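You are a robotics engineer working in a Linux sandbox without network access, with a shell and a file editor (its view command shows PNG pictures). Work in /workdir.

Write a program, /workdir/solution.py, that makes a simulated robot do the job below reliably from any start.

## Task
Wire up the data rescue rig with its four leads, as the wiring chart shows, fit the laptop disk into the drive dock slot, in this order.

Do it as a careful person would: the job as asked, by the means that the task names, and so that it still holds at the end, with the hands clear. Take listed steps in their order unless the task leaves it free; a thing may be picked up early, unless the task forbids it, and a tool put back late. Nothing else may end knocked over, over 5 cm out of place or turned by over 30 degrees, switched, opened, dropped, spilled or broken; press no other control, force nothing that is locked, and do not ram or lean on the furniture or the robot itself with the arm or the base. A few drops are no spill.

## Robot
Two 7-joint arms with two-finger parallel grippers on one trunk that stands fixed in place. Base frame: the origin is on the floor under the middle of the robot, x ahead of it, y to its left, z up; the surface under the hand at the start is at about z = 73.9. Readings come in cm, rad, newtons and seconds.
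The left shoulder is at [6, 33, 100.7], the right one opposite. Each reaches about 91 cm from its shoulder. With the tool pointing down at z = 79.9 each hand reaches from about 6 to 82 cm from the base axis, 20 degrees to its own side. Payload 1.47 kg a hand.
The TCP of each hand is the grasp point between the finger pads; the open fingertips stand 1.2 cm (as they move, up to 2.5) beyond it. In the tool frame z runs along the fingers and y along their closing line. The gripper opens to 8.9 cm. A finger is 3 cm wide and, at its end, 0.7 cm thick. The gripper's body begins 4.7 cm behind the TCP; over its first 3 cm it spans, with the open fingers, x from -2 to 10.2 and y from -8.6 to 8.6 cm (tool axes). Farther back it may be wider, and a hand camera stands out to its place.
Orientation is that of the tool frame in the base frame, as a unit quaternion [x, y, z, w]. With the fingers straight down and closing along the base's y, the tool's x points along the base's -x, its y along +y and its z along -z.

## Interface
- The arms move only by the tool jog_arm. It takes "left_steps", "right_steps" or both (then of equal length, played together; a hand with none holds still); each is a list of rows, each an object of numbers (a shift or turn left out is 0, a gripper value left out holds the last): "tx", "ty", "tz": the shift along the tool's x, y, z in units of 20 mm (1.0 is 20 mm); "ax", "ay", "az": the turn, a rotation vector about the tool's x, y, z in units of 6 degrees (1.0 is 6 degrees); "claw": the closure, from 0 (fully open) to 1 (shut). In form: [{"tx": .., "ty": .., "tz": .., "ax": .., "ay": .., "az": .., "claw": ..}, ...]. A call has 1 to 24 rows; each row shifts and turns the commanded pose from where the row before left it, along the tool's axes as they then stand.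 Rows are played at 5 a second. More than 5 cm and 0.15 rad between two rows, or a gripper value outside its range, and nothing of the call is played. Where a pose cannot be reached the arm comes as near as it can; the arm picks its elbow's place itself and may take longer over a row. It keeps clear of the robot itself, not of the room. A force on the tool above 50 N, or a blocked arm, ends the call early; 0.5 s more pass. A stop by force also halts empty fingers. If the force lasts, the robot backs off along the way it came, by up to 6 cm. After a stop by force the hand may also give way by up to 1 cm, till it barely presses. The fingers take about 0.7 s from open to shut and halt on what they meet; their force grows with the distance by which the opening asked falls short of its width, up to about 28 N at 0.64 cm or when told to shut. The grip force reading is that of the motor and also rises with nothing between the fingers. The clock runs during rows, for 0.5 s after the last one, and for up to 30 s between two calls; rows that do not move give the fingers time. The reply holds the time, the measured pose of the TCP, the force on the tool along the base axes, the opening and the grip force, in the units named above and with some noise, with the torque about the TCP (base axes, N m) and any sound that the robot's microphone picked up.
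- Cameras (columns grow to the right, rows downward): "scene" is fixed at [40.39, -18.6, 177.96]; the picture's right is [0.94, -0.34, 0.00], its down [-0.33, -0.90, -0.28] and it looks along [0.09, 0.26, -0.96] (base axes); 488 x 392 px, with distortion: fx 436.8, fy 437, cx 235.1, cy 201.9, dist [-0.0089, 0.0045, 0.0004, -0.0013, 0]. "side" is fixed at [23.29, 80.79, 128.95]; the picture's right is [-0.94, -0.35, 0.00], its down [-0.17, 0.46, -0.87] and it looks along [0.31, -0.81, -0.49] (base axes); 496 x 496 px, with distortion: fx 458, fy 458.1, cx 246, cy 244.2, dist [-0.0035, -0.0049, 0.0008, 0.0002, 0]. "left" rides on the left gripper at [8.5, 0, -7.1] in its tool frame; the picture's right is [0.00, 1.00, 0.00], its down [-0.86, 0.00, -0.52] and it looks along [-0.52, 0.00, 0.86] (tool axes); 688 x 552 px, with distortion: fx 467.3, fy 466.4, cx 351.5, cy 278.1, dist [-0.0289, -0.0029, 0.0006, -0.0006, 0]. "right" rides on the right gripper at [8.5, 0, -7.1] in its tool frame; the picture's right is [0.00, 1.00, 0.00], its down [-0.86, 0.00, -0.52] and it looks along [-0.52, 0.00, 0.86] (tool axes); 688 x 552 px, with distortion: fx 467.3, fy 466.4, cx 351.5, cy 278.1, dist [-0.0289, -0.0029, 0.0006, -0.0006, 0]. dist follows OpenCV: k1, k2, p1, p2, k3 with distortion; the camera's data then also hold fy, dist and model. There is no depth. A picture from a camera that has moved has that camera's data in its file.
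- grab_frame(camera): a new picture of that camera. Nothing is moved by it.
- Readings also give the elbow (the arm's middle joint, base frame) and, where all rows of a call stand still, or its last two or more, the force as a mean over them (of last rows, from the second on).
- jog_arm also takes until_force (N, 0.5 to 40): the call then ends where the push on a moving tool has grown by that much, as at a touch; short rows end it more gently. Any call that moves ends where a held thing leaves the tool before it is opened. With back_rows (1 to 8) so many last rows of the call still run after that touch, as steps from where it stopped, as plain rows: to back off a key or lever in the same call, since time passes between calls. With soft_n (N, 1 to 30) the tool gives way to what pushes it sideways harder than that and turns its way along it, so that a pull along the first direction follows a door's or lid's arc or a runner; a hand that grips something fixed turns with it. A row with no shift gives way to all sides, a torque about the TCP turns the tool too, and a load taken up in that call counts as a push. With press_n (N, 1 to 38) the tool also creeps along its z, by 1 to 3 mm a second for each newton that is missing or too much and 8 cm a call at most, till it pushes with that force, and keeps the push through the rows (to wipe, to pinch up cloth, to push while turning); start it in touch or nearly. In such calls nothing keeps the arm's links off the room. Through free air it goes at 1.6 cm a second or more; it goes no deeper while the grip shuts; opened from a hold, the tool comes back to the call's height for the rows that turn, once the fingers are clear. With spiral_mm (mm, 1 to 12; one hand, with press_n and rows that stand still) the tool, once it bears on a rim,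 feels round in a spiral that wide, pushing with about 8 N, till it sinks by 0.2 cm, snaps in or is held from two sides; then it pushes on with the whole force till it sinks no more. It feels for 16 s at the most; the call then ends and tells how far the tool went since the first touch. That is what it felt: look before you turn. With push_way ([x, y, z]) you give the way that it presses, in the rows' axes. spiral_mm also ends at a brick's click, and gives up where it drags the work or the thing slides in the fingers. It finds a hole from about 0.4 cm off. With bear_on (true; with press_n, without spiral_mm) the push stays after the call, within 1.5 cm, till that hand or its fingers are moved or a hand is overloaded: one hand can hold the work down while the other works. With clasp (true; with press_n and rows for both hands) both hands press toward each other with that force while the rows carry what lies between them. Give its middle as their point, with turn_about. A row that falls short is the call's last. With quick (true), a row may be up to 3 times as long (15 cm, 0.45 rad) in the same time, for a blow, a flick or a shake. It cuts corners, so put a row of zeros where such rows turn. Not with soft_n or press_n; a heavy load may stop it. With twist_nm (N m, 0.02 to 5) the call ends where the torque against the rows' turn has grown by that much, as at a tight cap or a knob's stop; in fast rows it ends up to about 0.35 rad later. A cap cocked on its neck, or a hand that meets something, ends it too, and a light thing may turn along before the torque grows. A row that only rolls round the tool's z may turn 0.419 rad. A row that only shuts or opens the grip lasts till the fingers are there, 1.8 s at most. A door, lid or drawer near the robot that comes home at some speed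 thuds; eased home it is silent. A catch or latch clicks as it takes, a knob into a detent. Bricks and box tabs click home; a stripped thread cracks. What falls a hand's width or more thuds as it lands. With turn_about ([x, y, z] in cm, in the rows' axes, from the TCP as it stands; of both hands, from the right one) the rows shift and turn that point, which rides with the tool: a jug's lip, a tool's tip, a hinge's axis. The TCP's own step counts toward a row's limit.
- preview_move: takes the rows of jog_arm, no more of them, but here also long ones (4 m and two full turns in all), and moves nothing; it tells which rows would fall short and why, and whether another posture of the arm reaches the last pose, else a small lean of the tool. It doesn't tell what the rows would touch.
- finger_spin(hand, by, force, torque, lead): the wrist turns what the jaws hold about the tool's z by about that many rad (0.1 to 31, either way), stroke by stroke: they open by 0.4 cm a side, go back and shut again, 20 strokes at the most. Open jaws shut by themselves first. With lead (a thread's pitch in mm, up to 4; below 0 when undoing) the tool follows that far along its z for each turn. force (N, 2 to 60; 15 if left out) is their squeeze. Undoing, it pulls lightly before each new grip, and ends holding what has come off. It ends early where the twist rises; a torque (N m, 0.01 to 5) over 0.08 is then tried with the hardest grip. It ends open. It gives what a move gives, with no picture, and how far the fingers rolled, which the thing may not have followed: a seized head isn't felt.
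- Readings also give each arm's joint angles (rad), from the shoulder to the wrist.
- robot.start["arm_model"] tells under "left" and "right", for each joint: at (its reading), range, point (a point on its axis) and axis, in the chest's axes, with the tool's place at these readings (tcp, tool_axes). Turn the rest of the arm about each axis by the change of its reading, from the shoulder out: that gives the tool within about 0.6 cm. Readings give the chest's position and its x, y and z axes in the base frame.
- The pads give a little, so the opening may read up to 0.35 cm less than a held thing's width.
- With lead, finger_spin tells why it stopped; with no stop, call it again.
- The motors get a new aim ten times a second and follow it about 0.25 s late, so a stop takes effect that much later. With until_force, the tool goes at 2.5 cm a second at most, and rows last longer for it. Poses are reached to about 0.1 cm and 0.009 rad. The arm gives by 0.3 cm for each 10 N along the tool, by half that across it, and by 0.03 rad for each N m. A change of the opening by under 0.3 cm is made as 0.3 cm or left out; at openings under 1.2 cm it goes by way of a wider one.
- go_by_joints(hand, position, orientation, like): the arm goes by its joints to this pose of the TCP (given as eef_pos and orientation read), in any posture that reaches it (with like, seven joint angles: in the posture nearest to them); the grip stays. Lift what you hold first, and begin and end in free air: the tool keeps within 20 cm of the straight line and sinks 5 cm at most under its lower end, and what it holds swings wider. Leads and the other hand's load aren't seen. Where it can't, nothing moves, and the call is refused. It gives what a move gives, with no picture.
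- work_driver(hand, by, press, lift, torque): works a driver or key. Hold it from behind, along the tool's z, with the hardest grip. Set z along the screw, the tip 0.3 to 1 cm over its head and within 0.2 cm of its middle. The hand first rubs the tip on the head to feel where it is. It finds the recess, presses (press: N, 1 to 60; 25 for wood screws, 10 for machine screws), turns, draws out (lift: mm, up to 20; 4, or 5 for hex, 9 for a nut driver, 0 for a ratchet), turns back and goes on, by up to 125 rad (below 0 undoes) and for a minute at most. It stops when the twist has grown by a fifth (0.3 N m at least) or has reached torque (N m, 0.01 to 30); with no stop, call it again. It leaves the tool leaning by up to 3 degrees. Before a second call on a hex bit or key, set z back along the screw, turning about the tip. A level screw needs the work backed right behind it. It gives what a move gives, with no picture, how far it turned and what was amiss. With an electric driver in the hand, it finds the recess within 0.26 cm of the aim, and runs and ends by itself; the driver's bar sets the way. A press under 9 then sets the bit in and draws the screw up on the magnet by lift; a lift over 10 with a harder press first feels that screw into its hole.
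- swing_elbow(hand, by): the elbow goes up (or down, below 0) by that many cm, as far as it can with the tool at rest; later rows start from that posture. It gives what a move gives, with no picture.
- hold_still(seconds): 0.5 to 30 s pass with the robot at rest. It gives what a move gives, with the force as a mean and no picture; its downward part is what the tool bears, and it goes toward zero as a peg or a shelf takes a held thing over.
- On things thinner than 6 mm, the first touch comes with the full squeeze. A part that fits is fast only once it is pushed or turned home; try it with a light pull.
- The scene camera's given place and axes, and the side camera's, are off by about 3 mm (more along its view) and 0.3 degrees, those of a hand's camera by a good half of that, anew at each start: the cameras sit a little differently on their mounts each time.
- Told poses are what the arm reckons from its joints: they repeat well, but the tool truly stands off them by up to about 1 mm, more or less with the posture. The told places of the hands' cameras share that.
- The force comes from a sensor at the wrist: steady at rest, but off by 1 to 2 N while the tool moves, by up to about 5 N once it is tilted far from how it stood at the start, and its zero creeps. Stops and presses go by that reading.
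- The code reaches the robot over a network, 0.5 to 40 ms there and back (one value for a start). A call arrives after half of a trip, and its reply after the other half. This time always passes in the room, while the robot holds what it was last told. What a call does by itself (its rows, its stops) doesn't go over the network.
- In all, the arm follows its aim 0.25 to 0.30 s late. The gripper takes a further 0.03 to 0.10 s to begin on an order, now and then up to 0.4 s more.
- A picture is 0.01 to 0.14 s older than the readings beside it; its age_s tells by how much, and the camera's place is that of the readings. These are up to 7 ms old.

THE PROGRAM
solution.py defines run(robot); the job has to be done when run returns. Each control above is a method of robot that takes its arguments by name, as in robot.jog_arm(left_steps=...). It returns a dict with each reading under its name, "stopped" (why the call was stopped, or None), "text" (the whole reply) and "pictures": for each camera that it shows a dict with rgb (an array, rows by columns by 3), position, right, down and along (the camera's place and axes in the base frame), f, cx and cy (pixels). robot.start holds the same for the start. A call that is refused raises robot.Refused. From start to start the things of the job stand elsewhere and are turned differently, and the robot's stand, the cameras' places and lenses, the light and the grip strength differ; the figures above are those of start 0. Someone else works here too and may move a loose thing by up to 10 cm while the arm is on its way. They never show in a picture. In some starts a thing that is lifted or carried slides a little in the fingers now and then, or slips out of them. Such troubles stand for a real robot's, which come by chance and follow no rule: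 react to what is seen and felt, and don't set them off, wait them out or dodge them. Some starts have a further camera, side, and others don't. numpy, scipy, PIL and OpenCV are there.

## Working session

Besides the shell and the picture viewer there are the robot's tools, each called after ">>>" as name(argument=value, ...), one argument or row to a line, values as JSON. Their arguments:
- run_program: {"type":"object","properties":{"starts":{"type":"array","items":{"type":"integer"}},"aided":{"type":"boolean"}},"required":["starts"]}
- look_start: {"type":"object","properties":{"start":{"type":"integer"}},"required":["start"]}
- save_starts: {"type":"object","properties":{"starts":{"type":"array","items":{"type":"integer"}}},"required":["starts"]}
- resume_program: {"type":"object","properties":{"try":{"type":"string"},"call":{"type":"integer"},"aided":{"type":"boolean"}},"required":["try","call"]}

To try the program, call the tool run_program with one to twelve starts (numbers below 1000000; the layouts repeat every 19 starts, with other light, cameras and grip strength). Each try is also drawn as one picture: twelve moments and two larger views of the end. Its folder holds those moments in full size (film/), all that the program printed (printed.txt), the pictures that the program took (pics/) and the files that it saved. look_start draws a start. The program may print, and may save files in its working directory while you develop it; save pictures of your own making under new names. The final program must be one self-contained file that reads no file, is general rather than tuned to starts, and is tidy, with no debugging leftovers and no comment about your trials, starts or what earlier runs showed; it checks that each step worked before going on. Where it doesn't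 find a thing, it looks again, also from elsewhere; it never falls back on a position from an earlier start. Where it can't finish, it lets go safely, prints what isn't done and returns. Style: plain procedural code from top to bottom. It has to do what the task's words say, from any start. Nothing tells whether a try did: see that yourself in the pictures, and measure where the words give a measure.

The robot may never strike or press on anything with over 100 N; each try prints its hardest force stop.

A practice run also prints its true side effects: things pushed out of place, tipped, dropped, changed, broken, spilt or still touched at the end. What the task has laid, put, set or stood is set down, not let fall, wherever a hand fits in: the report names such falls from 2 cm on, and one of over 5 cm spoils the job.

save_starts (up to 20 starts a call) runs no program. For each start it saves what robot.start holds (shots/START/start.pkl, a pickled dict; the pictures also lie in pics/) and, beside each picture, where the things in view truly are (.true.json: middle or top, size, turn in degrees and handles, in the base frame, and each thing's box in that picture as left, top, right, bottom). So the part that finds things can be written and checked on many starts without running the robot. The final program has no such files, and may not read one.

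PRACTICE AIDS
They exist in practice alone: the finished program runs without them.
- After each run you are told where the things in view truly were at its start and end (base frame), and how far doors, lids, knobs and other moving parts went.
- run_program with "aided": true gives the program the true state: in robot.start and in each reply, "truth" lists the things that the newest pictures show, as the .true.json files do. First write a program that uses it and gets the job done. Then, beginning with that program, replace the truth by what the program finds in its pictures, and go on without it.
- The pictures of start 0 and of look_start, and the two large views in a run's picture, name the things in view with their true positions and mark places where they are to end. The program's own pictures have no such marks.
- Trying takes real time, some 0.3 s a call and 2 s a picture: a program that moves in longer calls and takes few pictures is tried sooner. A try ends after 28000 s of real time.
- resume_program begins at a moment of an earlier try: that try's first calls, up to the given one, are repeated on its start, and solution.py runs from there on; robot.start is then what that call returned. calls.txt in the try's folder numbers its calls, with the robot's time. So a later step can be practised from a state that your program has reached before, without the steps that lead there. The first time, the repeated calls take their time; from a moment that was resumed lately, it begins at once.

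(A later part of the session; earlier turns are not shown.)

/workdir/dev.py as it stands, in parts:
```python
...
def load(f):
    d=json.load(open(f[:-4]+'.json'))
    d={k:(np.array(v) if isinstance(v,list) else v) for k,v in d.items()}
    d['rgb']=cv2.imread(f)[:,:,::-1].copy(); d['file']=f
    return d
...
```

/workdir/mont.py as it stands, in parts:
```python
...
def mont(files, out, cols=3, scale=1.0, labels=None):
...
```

```bash
cd /workdir; mkdir -p src; cat > src/p0_facts.py <<'E'
"""Wire up the data rescue rig with its four leads, then fit the laptop disk into the dock.

Lengths are in cm, forces in N, and poses are 4 x 4 matrices in the base frame.
A device's frame lies on the table under the middle of its front, x pointing into it.
A plug's frame lies in the middle of its shoulder, x along the metal tip.
The disk's frame lies in the middle of its contact edge, z up, the label facing -x.
"""
from functools import lru_cache
from types import SimpleNamespace

import cv2
import numpy as np
from PIL import Image, ImageDraw, ImageFont
from scipy.ndimage import map_coordinates
from scipy.spatial.transform import Rotation

# ----------------------------------------------------------------------------------------
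# The things of the job
# ----------------------------------------------------------------------------------------

# The wiring chart: each lead and the two sockets that it joins.
CHART = {
    "red": (("POWER UNIT", "12 V OUT"), ("DRIVE DOCK", "12 V IN")),
    "blue": (("DRIVE DOCK", "DATA"), ("RESCUE COMPUTER", "SOURCE")),
    "yellow": (("RESCUE COMPUTER", "NETWORK"), ("BACKUP SERVER", "NETWORK")),
    "black": (("RESCUE COMPUTER", "VIDEO"), ("SMALL MONITOR", "VIDEO")),
}

# A plug's body (width, thickness), the length of its tip, and its socket's rim (width, height).
PLUGS = {
    "red": SimpleNamespace(width=1.2, thick=1.2, tip=1.0, rim=(0.72, 0.72)),
    "blue": SimpleNamespace(width=1.7, thick=1.0, tip=0.9, rim=(1.41, 0.66)),
    "yellow": SimpleNamespace(width=1.6, thick=1.4, tip=1.3, rim=(1.38, 1.01)),
    "black": SimpleNamespace(width=2.1, thick=1.1, tip=0.9, rim=(1.61, 0.66)),
}
BODY_LENGTH = 3.0
SOCKET_HEIGHT = 4.5

# A device's case (depth, width, height), the size of its printed name, and for each socket
# its place to the right of the middle, its kind of plug and the size of its printed label.
DEVICES = {
    "POWER UNIT": SimpleNamespace(case=(10.5, 9.8, 7.5), name=(7.86, 0.84), sockets={
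        "12 V OUT": (0.0, "red", (4.22, 0.67))}),
    "DRIVE DOCK": SimpleNamespace(case=(8.5, 11.8, 7.5), name=(7.68, 0.84), sockets={
        "12 V IN": (-2.8, "red", (3.18, 0.67)),
        "DATA": (2.8, "blue", (2.52, 0.67))}),
    "RESCUE COMPUTER": SimpleNamespace(case=(14.5, 21.6, 8.1), name=(12.46, 0.84), sockets={
        "SOURCE": (-7.8, "blue", (4.04, 0.67)),
        "KEYBOARD": (-2.6, "blue", (4.44, 0.56)),
        "VIDEO": (2.6, "black", (2.96, 0.67)),
        "NETWORK": (7.8, "yellow", (4.42, 0.62))}),
    "BACKUP SERVER": SimpleNamespace(case=(15.0, 9.8, 10.2), name=(8.12, 0.68), sockets={
        "NETWORK": (0.0, "yellow", (4.42, 0.62))}),
    "SMALL MONITOR": SimpleNamespace(case=(10.5, 12.8, 7.5), name=(10.44, 0.84), sockets={
        "VIDEO": (0.0, "black", (2.96, 0.67))}),
}
NAME_HEIGHT = 1.36
LABEL_HEIGHT = 6.27

# The disk (thickness, width, height), its label's lines (text, height, size), and the floor
# of the dock's slot in the dock's frame.
DISK = (0.95, 7.0, 10.0)
DISK_LABEL = (("Skerrytek", 7.9, (4.9, 1.0)), ("500 GB", 6.5, (4.6, 0.95)),
              ("Ticket 44", 5.2, (5.2, 0.95)), ("Copy all files", 3.9, (5.1, 0.85)))
SLOT_FLOOR = (5.4, 0.0, 4.4)

FULL_OPENING = 8.9
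UP = np.array([0.0, 0.0, 1.0])

# What is known of the robot and the room; run() fills it in.
job = SimpleNamespace()


class Trouble(Exception):
    """A step did not work out."""


# ----------------------------------------------------------------------------------------
# Geometry
# ----------------------------------------------------------------------------------------

def turn_matrix(vector):
    return cv2.Rodrigues(np.asarray(vector, float))[0]


def turn_vector(matrix):
    return Rotation.from_matrix(matrix[:3, :3]).as_rotvec()


def frame(place=(0, 0, 0), yaw=0.0, pitch=0.0, roll=0.0):
    """The pose at a place, turned by yaw, pitch and roll in degrees."""
    pose = np.eye(4)
    pose[:3, :3] = Rotation.from_euler("ZYX", [yaw, pitch, roll], degrees=True).as_matrix()
    pose[:3, 3] = place
    return pose


def inverse(pose):
    return np.linalg.inv(pose)


def place_of(pose):
    return pose[:3, 3].copy()


def yaw_of(pose):
    return np.degrees(np.arctan2(pose[1, 0], pose[0, 0]))


def wrapped(degrees):
    return (degrees + 180) % 360 - 180


def shifted(pose, by):
    """The pose moved by a vector of the base frame."""
    pose = pose.copy()
    pose[:3, 3] += by
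    return pose


def nudged(pose, change):
    """The pose moved by a shift and a turn vector in its own axes."""
    step = np.eye(4)
    step[:3, 3] = change[:3]
    step[:3, :3] = turn_matrix(change[3:])
    return pose @ step


def difference(pose, other):
    """The change that nudges one pose into the other."""
    step = inverse(pose) @ other
    return np.r_[step[:3, 3], turn_vector(step)]


def distance(pose, other):
    return np.linalg.norm(pose[:3, 3] - other[:3, 3])


def placed(pose, points):
    return np.asarray(points, float) @ pose[:3, :3].T + pose[:3, 3]


def corners(xs, ys, zs):
    return np.array([(x, y, z) for x in xs for y in ys for z in zs], float)


def improve(change, residuals, slack, outlier=np.inf):
    """One robust Gauss-Newton step on a pose change whose parts have the spreads slack."""
    slack = np.asarray(slack, float)
    free = np.flatnonzero(slack)
    now = residuals(change)
    steps = np.diag([0.02] * 3 + [0.004] * 3)[free]
    slopes = np.array([(residuals(change + step) - now) / step.sum() for step in steps])
    weighted = slopes / (1 + (now / outlier) ** 2)
    change = change.copy()
    change[free] -= np.linalg.solve(weighted @ slopes.T + np.diag(slack[free] ** -2.0),
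                                    weighted @ now + change[free] / slack[free] ** 2)
    return change


def finger_reach(opening):
    """How far the fingertips stand beyond the TCP; the fingers swing on links of 5.5 cm."""
    return np.sqrt(5.5 ** 2 - (opening / 2 - 0.9) ** 2) - 3.02


def finger_blocks(opening):
    """Boxes (x, y and z ranges in the tool frame) round both fingers and their links."""
    end, inner = finger_reach(opening), opening / 2
    return [((-half, half), (side * inner, side * (inner + thick)), (end - far, end - near))
            for half, thick, near, far in ((1.6, 0.65, 0.0, 2.0), (1.6, 1.3, 0.45, 3.8),
                                           (1.9, 2.9, 3.6, 6.0), (1.9, 4.4, 5.0, 9.0))
            for side in (-1, 1)]


E
cat > src/p1_vision.py <<'E'
# ----------------------------------------------------------------------------------------
# Pictures
# ----------------------------------------------------------------------------------------

def make_view(picture, mount=None):
    """An undistorted picture with its camera; mount corrects the camera's told pose."""
    lens = np.array([[picture["f"], 0, picture["cx"]],
                     [0, picture.get("fy", picture["f"]), picture["cy"]], [0, 0, 1]])
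    rgb = np.asarray(picture["rgb"], np.float32)
    maps = cv2.initUndistortRectifyMap(lens, np.asarray(picture.get("dist", np.zeros(5)), float),
                                       None, lens, rgb.shape[1::-1], cv2.CV_32FC1)
    rgb = cv2.remap(rgb, *maps, cv2.INTER_CUBIC, borderMode=cv2.BORDER_REPLICATE).clip(0)
    pose = np.eye(4)
    pose[:3] = np.transpose([picture[key] for key in ("right", "down", "along", "position")])
    some = rgb[::4, ::4].reshape(-1, 3)
    plain = some[some.min(1) > 0.6 * some.max(1)]
    rgb /= np.median(plain[plain.sum(1) >= np.percentile(plain.sum(1), 60)], axis=0)
    return SimpleNamespace(rgb=rgb, grey=rgb.mean(2), lens=lens,
                           pose=pose if mount is None else pose @ mount,
                           open=np.ones(rgb.shape[:2], np.uint8))


def project(view, points):
    seen = placed(inverse(view.pose), points) @ view.lens.T
    return seen[..., :2] / np.maximum(seen[..., 2:], 0.5)


def blank_out(view, mask, points, rim=3):
    """Clear the part of a mask that the convex solid with these corners covers."""
    hull = cv2.convexHull(np.round(project(view, points)).astype(np.int32))
    cv2.fillConvexPoly(mask, hull, 0)
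    if rim:
        cv2.polylines(mask, [hull], True, 0, 2 * rim)


def flatten(view, layer, origin, across, down, shape):
    """Resample a layer of a view onto a plane whose pixel steps are across and down."""
    plane = np.transpose([np.r_[across, 0], np.r_[down, 0], np.r_[origin, 1]])
    warp = view.lens @ (inverse(view.pose) @ plane)[:3]
    flat = cv2.warpPerspective(layer, warp, shape[::-1],
                               flags=cv2.INTER_LINEAR | cv2.WARP_INVERSE_MAP)
    rows, columns = np.ogrid[:shape[0], :shape[1]]
    flat[warp[2, 0] * columns + warp[2, 1] * rows + warp[2, 2] < 1] = 0
    return flat


def blur(layer, width):
    return cv2.GaussianBlur(layer, (0, 0), width)


def disc(width):
    size = int(width) | 1
    return cv2.getStructuringElement(cv2.MORPH_ELLIPSE, (size, size))


# ----------------------------------------------------------------------------------------
# Finding things by their print
# ----------------------------------------------------------------------------------------

PRINT_STEP = 0.05


@lru_cache(None)
def lettering(text):
    """A line of text as white on black, cut to its ink."""
    font = ImageFont.load_default(96)
    sheet = Image.new("L", (110 * len(text), 160))
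    ImageDraw.Draw(sheet).text((10, 10), text, fill=255, font=font, stroke_width=2)
    return np.asarray(sheet.crop(sheet.getbbox()), np.float32) / 255


def draw_print(width, bottom, top, lines, sockets=(), depth=0.0):
    """The expected look of a face: lines (text, right, up, size, ink), sockets (right, kind, hole)."""
    fine = PRINT_STEP / 5
    shape = round((top - bottom) / PRINT_STEP), round(width / PRINT_STEP)
    sheet = np.zeros((5 * shape[0], 5 * shape[1]), np.float32)
    for text, right, up, size, ink in lines:
        word = cv2.resize(lettering(text), (round(size[0] / fine), round(size[1] / fine)))
        row = round((top - up) / fine - word.shape[0] / 2)
        column = round((right + width / 2) / fine - word.shape[1] / 2)
        sheet[row:row + word.shape[0], column:column + word.shape[1]] += ink * word
    ups, rights = np.mgrid[:sheet.shape[0], :sheet.shape[1]] * fine + fine / 2
    for right, kind, hole in sockets:
        sideways, upward = np.abs(rights - width / 2 - right), np.abs(top - ups - SOCKET_HEIGHT)
        wide, high = PLUGS[kind].rim
        outside = (np.hypot(sideways, upward) - wide / 2 if kind == "red"
                   else np.maximum(sideways - wide / 2, upward - high / 2))
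        sheet[outside < 0.03] = hole + 1
        sheet[outside < -0.03] = hole
    return SimpleNamespace(sheet=cv2.resize(sheet, shape[::-1], interpolation=cv2.INTER_AREA),
                           corner=(depth, (width - PRINT_STEP) / 2, top - PRINT_STEP / 2))


@lru_cache(None)
def device_print(name):
    device = DEVICES[name]
    ink = -1 if name == "POWER UNIT" else 1
    hole = {"POWER UNIT": -1.0, "BACKUP SERVER": -0.75}.get(name, -0.15)
    lines = [(name, 0, NAME_HEIGHT, device.name, ink)]
    lines += [(text, right, LABEL_HEIGHT, size, ink)
              for text, (right, _, size) in device.sockets.items()]
    return draw_print(device.case[1] - 0.6, 0.5, 7.0, lines,
                      [(right, kind, hole) for right, kind, _ in device.sockets.values()])


@lru_cache(None)
def disk_print():
    lines = [(text, 0, up, size, -1) for text, up, size in DISK_LABEL]
    return draw_print(5.6, 3.2, 8.7, lines, depth=-DISK[0] / 2)


def face_picture(view, layer, pose, pattern, border=0, coarse=1):
    """A layer of a view, flattened onto a printed face and a border of so many pixels."""
    across, down = -pose[:3, 1] * PRINT_STEP, -pose[:3, 2] * PRINT_STEP
    origin = placed(pose, pattern.corner) + (across + down) * ((coarse - 1) / 2 - border * coarse)
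    shape = tuple(side // coarse + 2 * border for side in pattern.sheet.shape)
    return flatten(view, layer, origin, across * coarse, down * coarse, shape)


def detail(layer, seen, width):
    """The strokes of about that width in the seen part of a layer, at even contrast."""
    def smooth(values, by):
        return blur(values * seen, by) / (blur(seen, by) + 1e-3)
    strokes = (smooth(layer, width) - smooth(layer, 2.5 * width)) * seen
    power = smooth(strokes ** 2, 4 * width)
    return strokes / np.sqrt(power + 0.3 * (power * seen).sum() / (seen.sum() + 1) + 1e-9)


def search_print(view, pattern, guesses, reach):
    """The best match of a print within reach of any guessed pose, along that pose's face."""
    coarse = 2
    rows, columns = (side // coarse for side in pattern.sheet.shape)
    sheet = cv2.resize(pattern.sheet, (columns, rows), interpolation=cv2.INTER_AREA)
    wanted = detail(sheet, np.ones_like(sheet), 1.3)
    border = round(reach / PRINT_STEP / coarse)
    best = -1.0, guesses[0]
    for pose in guesses:
        seen = (face_picture(view, view.open * 255, pose, pattern, border, coarse) == 255)
        found = detail(face_picture(view, view.grey, pose, pattern, border, coarse),
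                       seen.astype(np.float32), 1.3)
        power = cv2.matchTemplate(found ** 2, np.ones_like(wanted), cv2.TM_CCORR)
        full = (wanted ** 2).sum()
        match = cv2.matchTemplate(found, wanted, cv2.TM_CCORR) / np.sqrt(
            full * np.maximum(power, 0.3 * full))
        _, score, _, (column, row) = cv2.minMaxLoc(match)
        if score > best[0]:
            offset = np.array([0, border - column, border - row]) * PRINT_STEP * coarse
            best = score, pose @ frame(offset)
    return best


def fit_print(views, pattern, guess, slack, widths=(3.0, 1.5)):
    """The pose at which a print matches the views best, and how well it does (0 to 1)."""
    change, score = np.zeros(6), 0.0
    for width in widths:
        parts = []
        for view in views:
            seen = face_picture(view, view.open * 255, nudged(guess, change), pattern) == 255
            seen = cv2.erode(seen.astype(np.float32), disc(5))
            wanted = detail(pattern.sheet, seen, width)
            if (wanted ** 2).sum() > 100:
                parts.append((view, seen, wanted))
        if not parts:
            return guess, 0.0
        model = np.concatenate([wanted.ravel() for _, _, wanted in parts])

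        def residuals(trial):
            pose = nudged(guess, trial)
            found = np.concatenate([
                detail(face_picture(view, view.grey, pose, pattern), seen, width).ravel()
                for view, seen, _ in parts])
            return (found * np.linalg.norm(model) / (np.linalg.norm(found) + 1e-9) - model) / 5

        for _ in range(12):
            before, change = change, improve(change, residuals, slack)
            if np.abs((change - before) * [1, 1, 1, 5, 5, 5]).max() < 0.003:
                break
        score = 1 - 12.5 * (residuals(change) ** 2).sum() / (model ** 2).sum()
    return nudged(guess, change), score


# ----------------------------------------------------------------------------------------
# Finding things by their outline
# ----------------------------------------------------------------------------------------

def outline(view, pose, parts, covers):
    """Points (own frame) along the outline of convex parts, with outward picture normals."""
    solids = list(parts) + list(covers)
    pixels = [project(view, placed(pose, solid)).astype(np.float32) for solid in solids]
    rings = [cv2.convexHull(some, returnPoints=False).ravel() for some in pixels]
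    points, normals = [], []
    for index, part in enumerate(parts):
        ring = np.r_[rings[index], rings[index][0]]
        sides = np.diff(pixels[index][ring], axis=0)
        lengths = np.linalg.norm(sides, axis=1) + 1e-6
        run = np.r_[0, np.cumsum(lengths)]
        stops = np.arange(0, run[-1], max(2.5, run[-1] / 200))
        side = np.searchsorted(run, stops, "right") - 1
        spots = np.transpose([np.interp(stops, run, axis) for axis in part[ring].T])
        bare = np.ones(len(spots), bool)
        for other in set(range(len(solids))) - {index}:
            hull = pixels[other][rings[other]]
            bare &= [cv2.pointPolygonTest(hull, tuple(pixel), True) < -1.5
                     for pixel in project(view, placed(pose, spots))]
        points.append(spots[bare])
        normals.append((sides[side, ::-1] * [1, -1] / lengths[side, None])[bare])
    return np.vstack(points), np.vstack(normals)


def nearest_edges(layer, pixels, normals, reach):
    """Along each normal: the offset of the strongest near fall of the layer, and its steepness."""
    offsets = np.arange(-reach - 1, reach + 1.1, 0.5)
    line = pixels[:, None] + offsets[:, None] * normals[:, None]
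    values = map_coordinates(layer, (line[..., 1], line[..., 0]), order=1, mode="nearest")
    fall = (values[:, :-4] - values[:, 4:]) / 2
    offsets = offsets[2:-2]
    peaks = (fall[:, 1:-1] >= fall[:, :-2]) & (fall[:, 1:-1] >= fall[:, 2:])
    merit = fall[:, 1:-1] * peaks * np.exp(-(offsets[1:-1] / reach) ** 2)
    best, rows = merit.argmax(1) + 1, np.arange(len(pixels))
    before, top, after = (fall[rows, best + shift] for shift in (-1, 0, 1))
    fine = 0.25 * (before - after) / np.minimum(before - 2 * top + after, -1e-6)
    return offsets[best] + fine.clip(-0.25, 0.25), top * (merit.max(1) > 0)


def fit_outline(sights, parts, covers, guess, slack, reaches=(12, 8, 5, 3, 3), faint=0.012):
    """Fit a solid's pose to sights (view, layer, mask), in whose layers the solid is bright.

    Gives the pose, and the share of its visible outline that lies on an edge.
    """
    change, share = np.zeros(6), 0.0
    for reach in reaches:
        pose, matches, visible = nudged(guess, change), [], 0
        for view, layer, mask in sights:
            points, normals = outline(view, pose, parts, covers)
            pixels = project(view, placed(pose, points))
            seen = map_coordinates(mask, pixels.T[::-1], order=0) > 0
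            offsets, steep = nearest_edges(layer, pixels, normals, reach)
            good = seen & (steep > faint)
            visible += seen.sum()
            matches.append((view, points[good], normals[good],
                            ((pixels * normals).sum(1) + offsets)[good]))
        if sum(len(match[1]) for match in matches) < 12:
            return guess, 0.0

        def residuals(trial):
            return np.concatenate([
                (project(view, placed(nudged(guess, trial), points)) * normals).sum(1) - goals
                for view, points, normals, goals in matches]) / 2

        for _ in range(3):
            change = improve(change, residuals, slack, outlier=reach / 7)
        share = (np.abs(residuals(change)) < 0.75).sum() / max(visible, 30)
    return nudged(guess, change), share


def finger_pads(opening):
    """The two finger pads, as plates with rounded corners in the tool frame."""
    end, arc = finger_reach(opening), np.linspace(0, np.pi / 2, 7)
    edge = [(sign * (1.2 + 0.4 * np.cos(angle)), end - 0.4 + 0.4 * np.sin(angle))
            for angle in arc for sign in (-1, 1)] + [(-1.6, end - 3.6), (1.6, end - 3.6)]
    return [np.array([(x, side * (opening / 2 + out), z) for x, z in edge for out in (0, 0.6)])
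            for side in (-1, 1)]


def camera_mount(view, tool, opening):
    """The correction of a hand camera's told pose that puts the fingertips where it sees them."""
    layer = blur(-view.grey, 0.8)
    covers = [corners(*block) for block in finger_blocks(opening)[4:]]
    sights = [(view, layer, view.open)]
    to_camera = inverse(view.pose) @ tool
    pads, covers = ([placed(to_camera, solid) for solid in solids]
                    for solids in (finger_pads(opening), covers))
    pose, share = fit_outline(sights, pads, covers, view.pose, [0.3, 0.3, 0.4, 0.002, 0.002, 0.005],
                              reaches=(22, 14, 8, 5, 3, 3), faint=0.04)
    return inverse(pose) @ view.pose, share


E
cat > build.py <<'E'
import glob,sys,re
s=''.join(open(f).read() for f in sorted(glob.glob('/workdir/src/p*.py')))
open('/workdir/sol.py','w').write(s)
if 'final' in sys.argv: s=''.join(l for l in s.splitlines(True) if not l.rstrip().endswith('#D'))
for a in sys.argv[1:]:
    if a.endswith('.py'): s+=open(a).read()
if 'lib' not in sys.argv: open('/workdir/solution.py','w').write(s.rstrip()+'\n')
E
python3 build.py lib; cat > t_mount.py <<'E'
import sol; from sol import *; import dev, pickle; from mont import mont
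np.set_printoptions(precision=3,suppress=True,linewidth=160)
ims=[];M={'left':[],'right':[]}
for i in range(20):
    d=pickle.load(open(f'shots/{i}/start.pkl','rb'))
    for h in ('left','right'):
        v=make_view(d['pictures'][h]); T=np.eye(4); T[:3,:3]=Rotation.from_quat(d[h+'_orientation']).as_matrix(); T[:3,3]=d[h+'_eef_pos']; w=d[h+'_grip_width']
        m,s=camera_mount(v,T,w); M[h].append(np.r_[difference(np.eye(4),m),s])
        if i in (1,2,9) and h=='left':
            v.pose=v.pose@m; im=cv2.resize((v.rgb.clip(0,1.2)/1.2)**.5*255,None,fx=3,fy=3,interpolation=cv2.INTER_CUBIC).clip(0,255).astype(np.uint8)
            for p in project(v,placed(T,outline(v,T,finger_pads(w),[])[0])): cv2.circle(im,(int(p[0]*3+1.5),int(p[1]*3+1.5)),1,(0,0,255),-1)
            for b in finger_blocks(w): cv2.polylines(im,[cv2.convexHull((project(v,placed(T,corners(*b)))*3+1.5).astype(np.int32))],True,(0,255,0))
            ims.append(im[::-1,::-1][:660,:600])
for h in M: a=np.array(M[h]); print(h,a.mean(0),a.std(0),a[:,6].min())
mont(ims,'v/a.png',3)
E
python3 t_mount.py
```

```text
left [-0.078  0.067  0.137  0.     0.     0.001  0.672] [0.098 0.113 0.168 0.    0.    0.002 0.065] 0.5243445692883895
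right [ 0.013  0.093  0.215  0.     0.    -0.     0.599] [0.123 0.111 0.185 0.    0.    0.002 0.104] 0.3408239700374532
```

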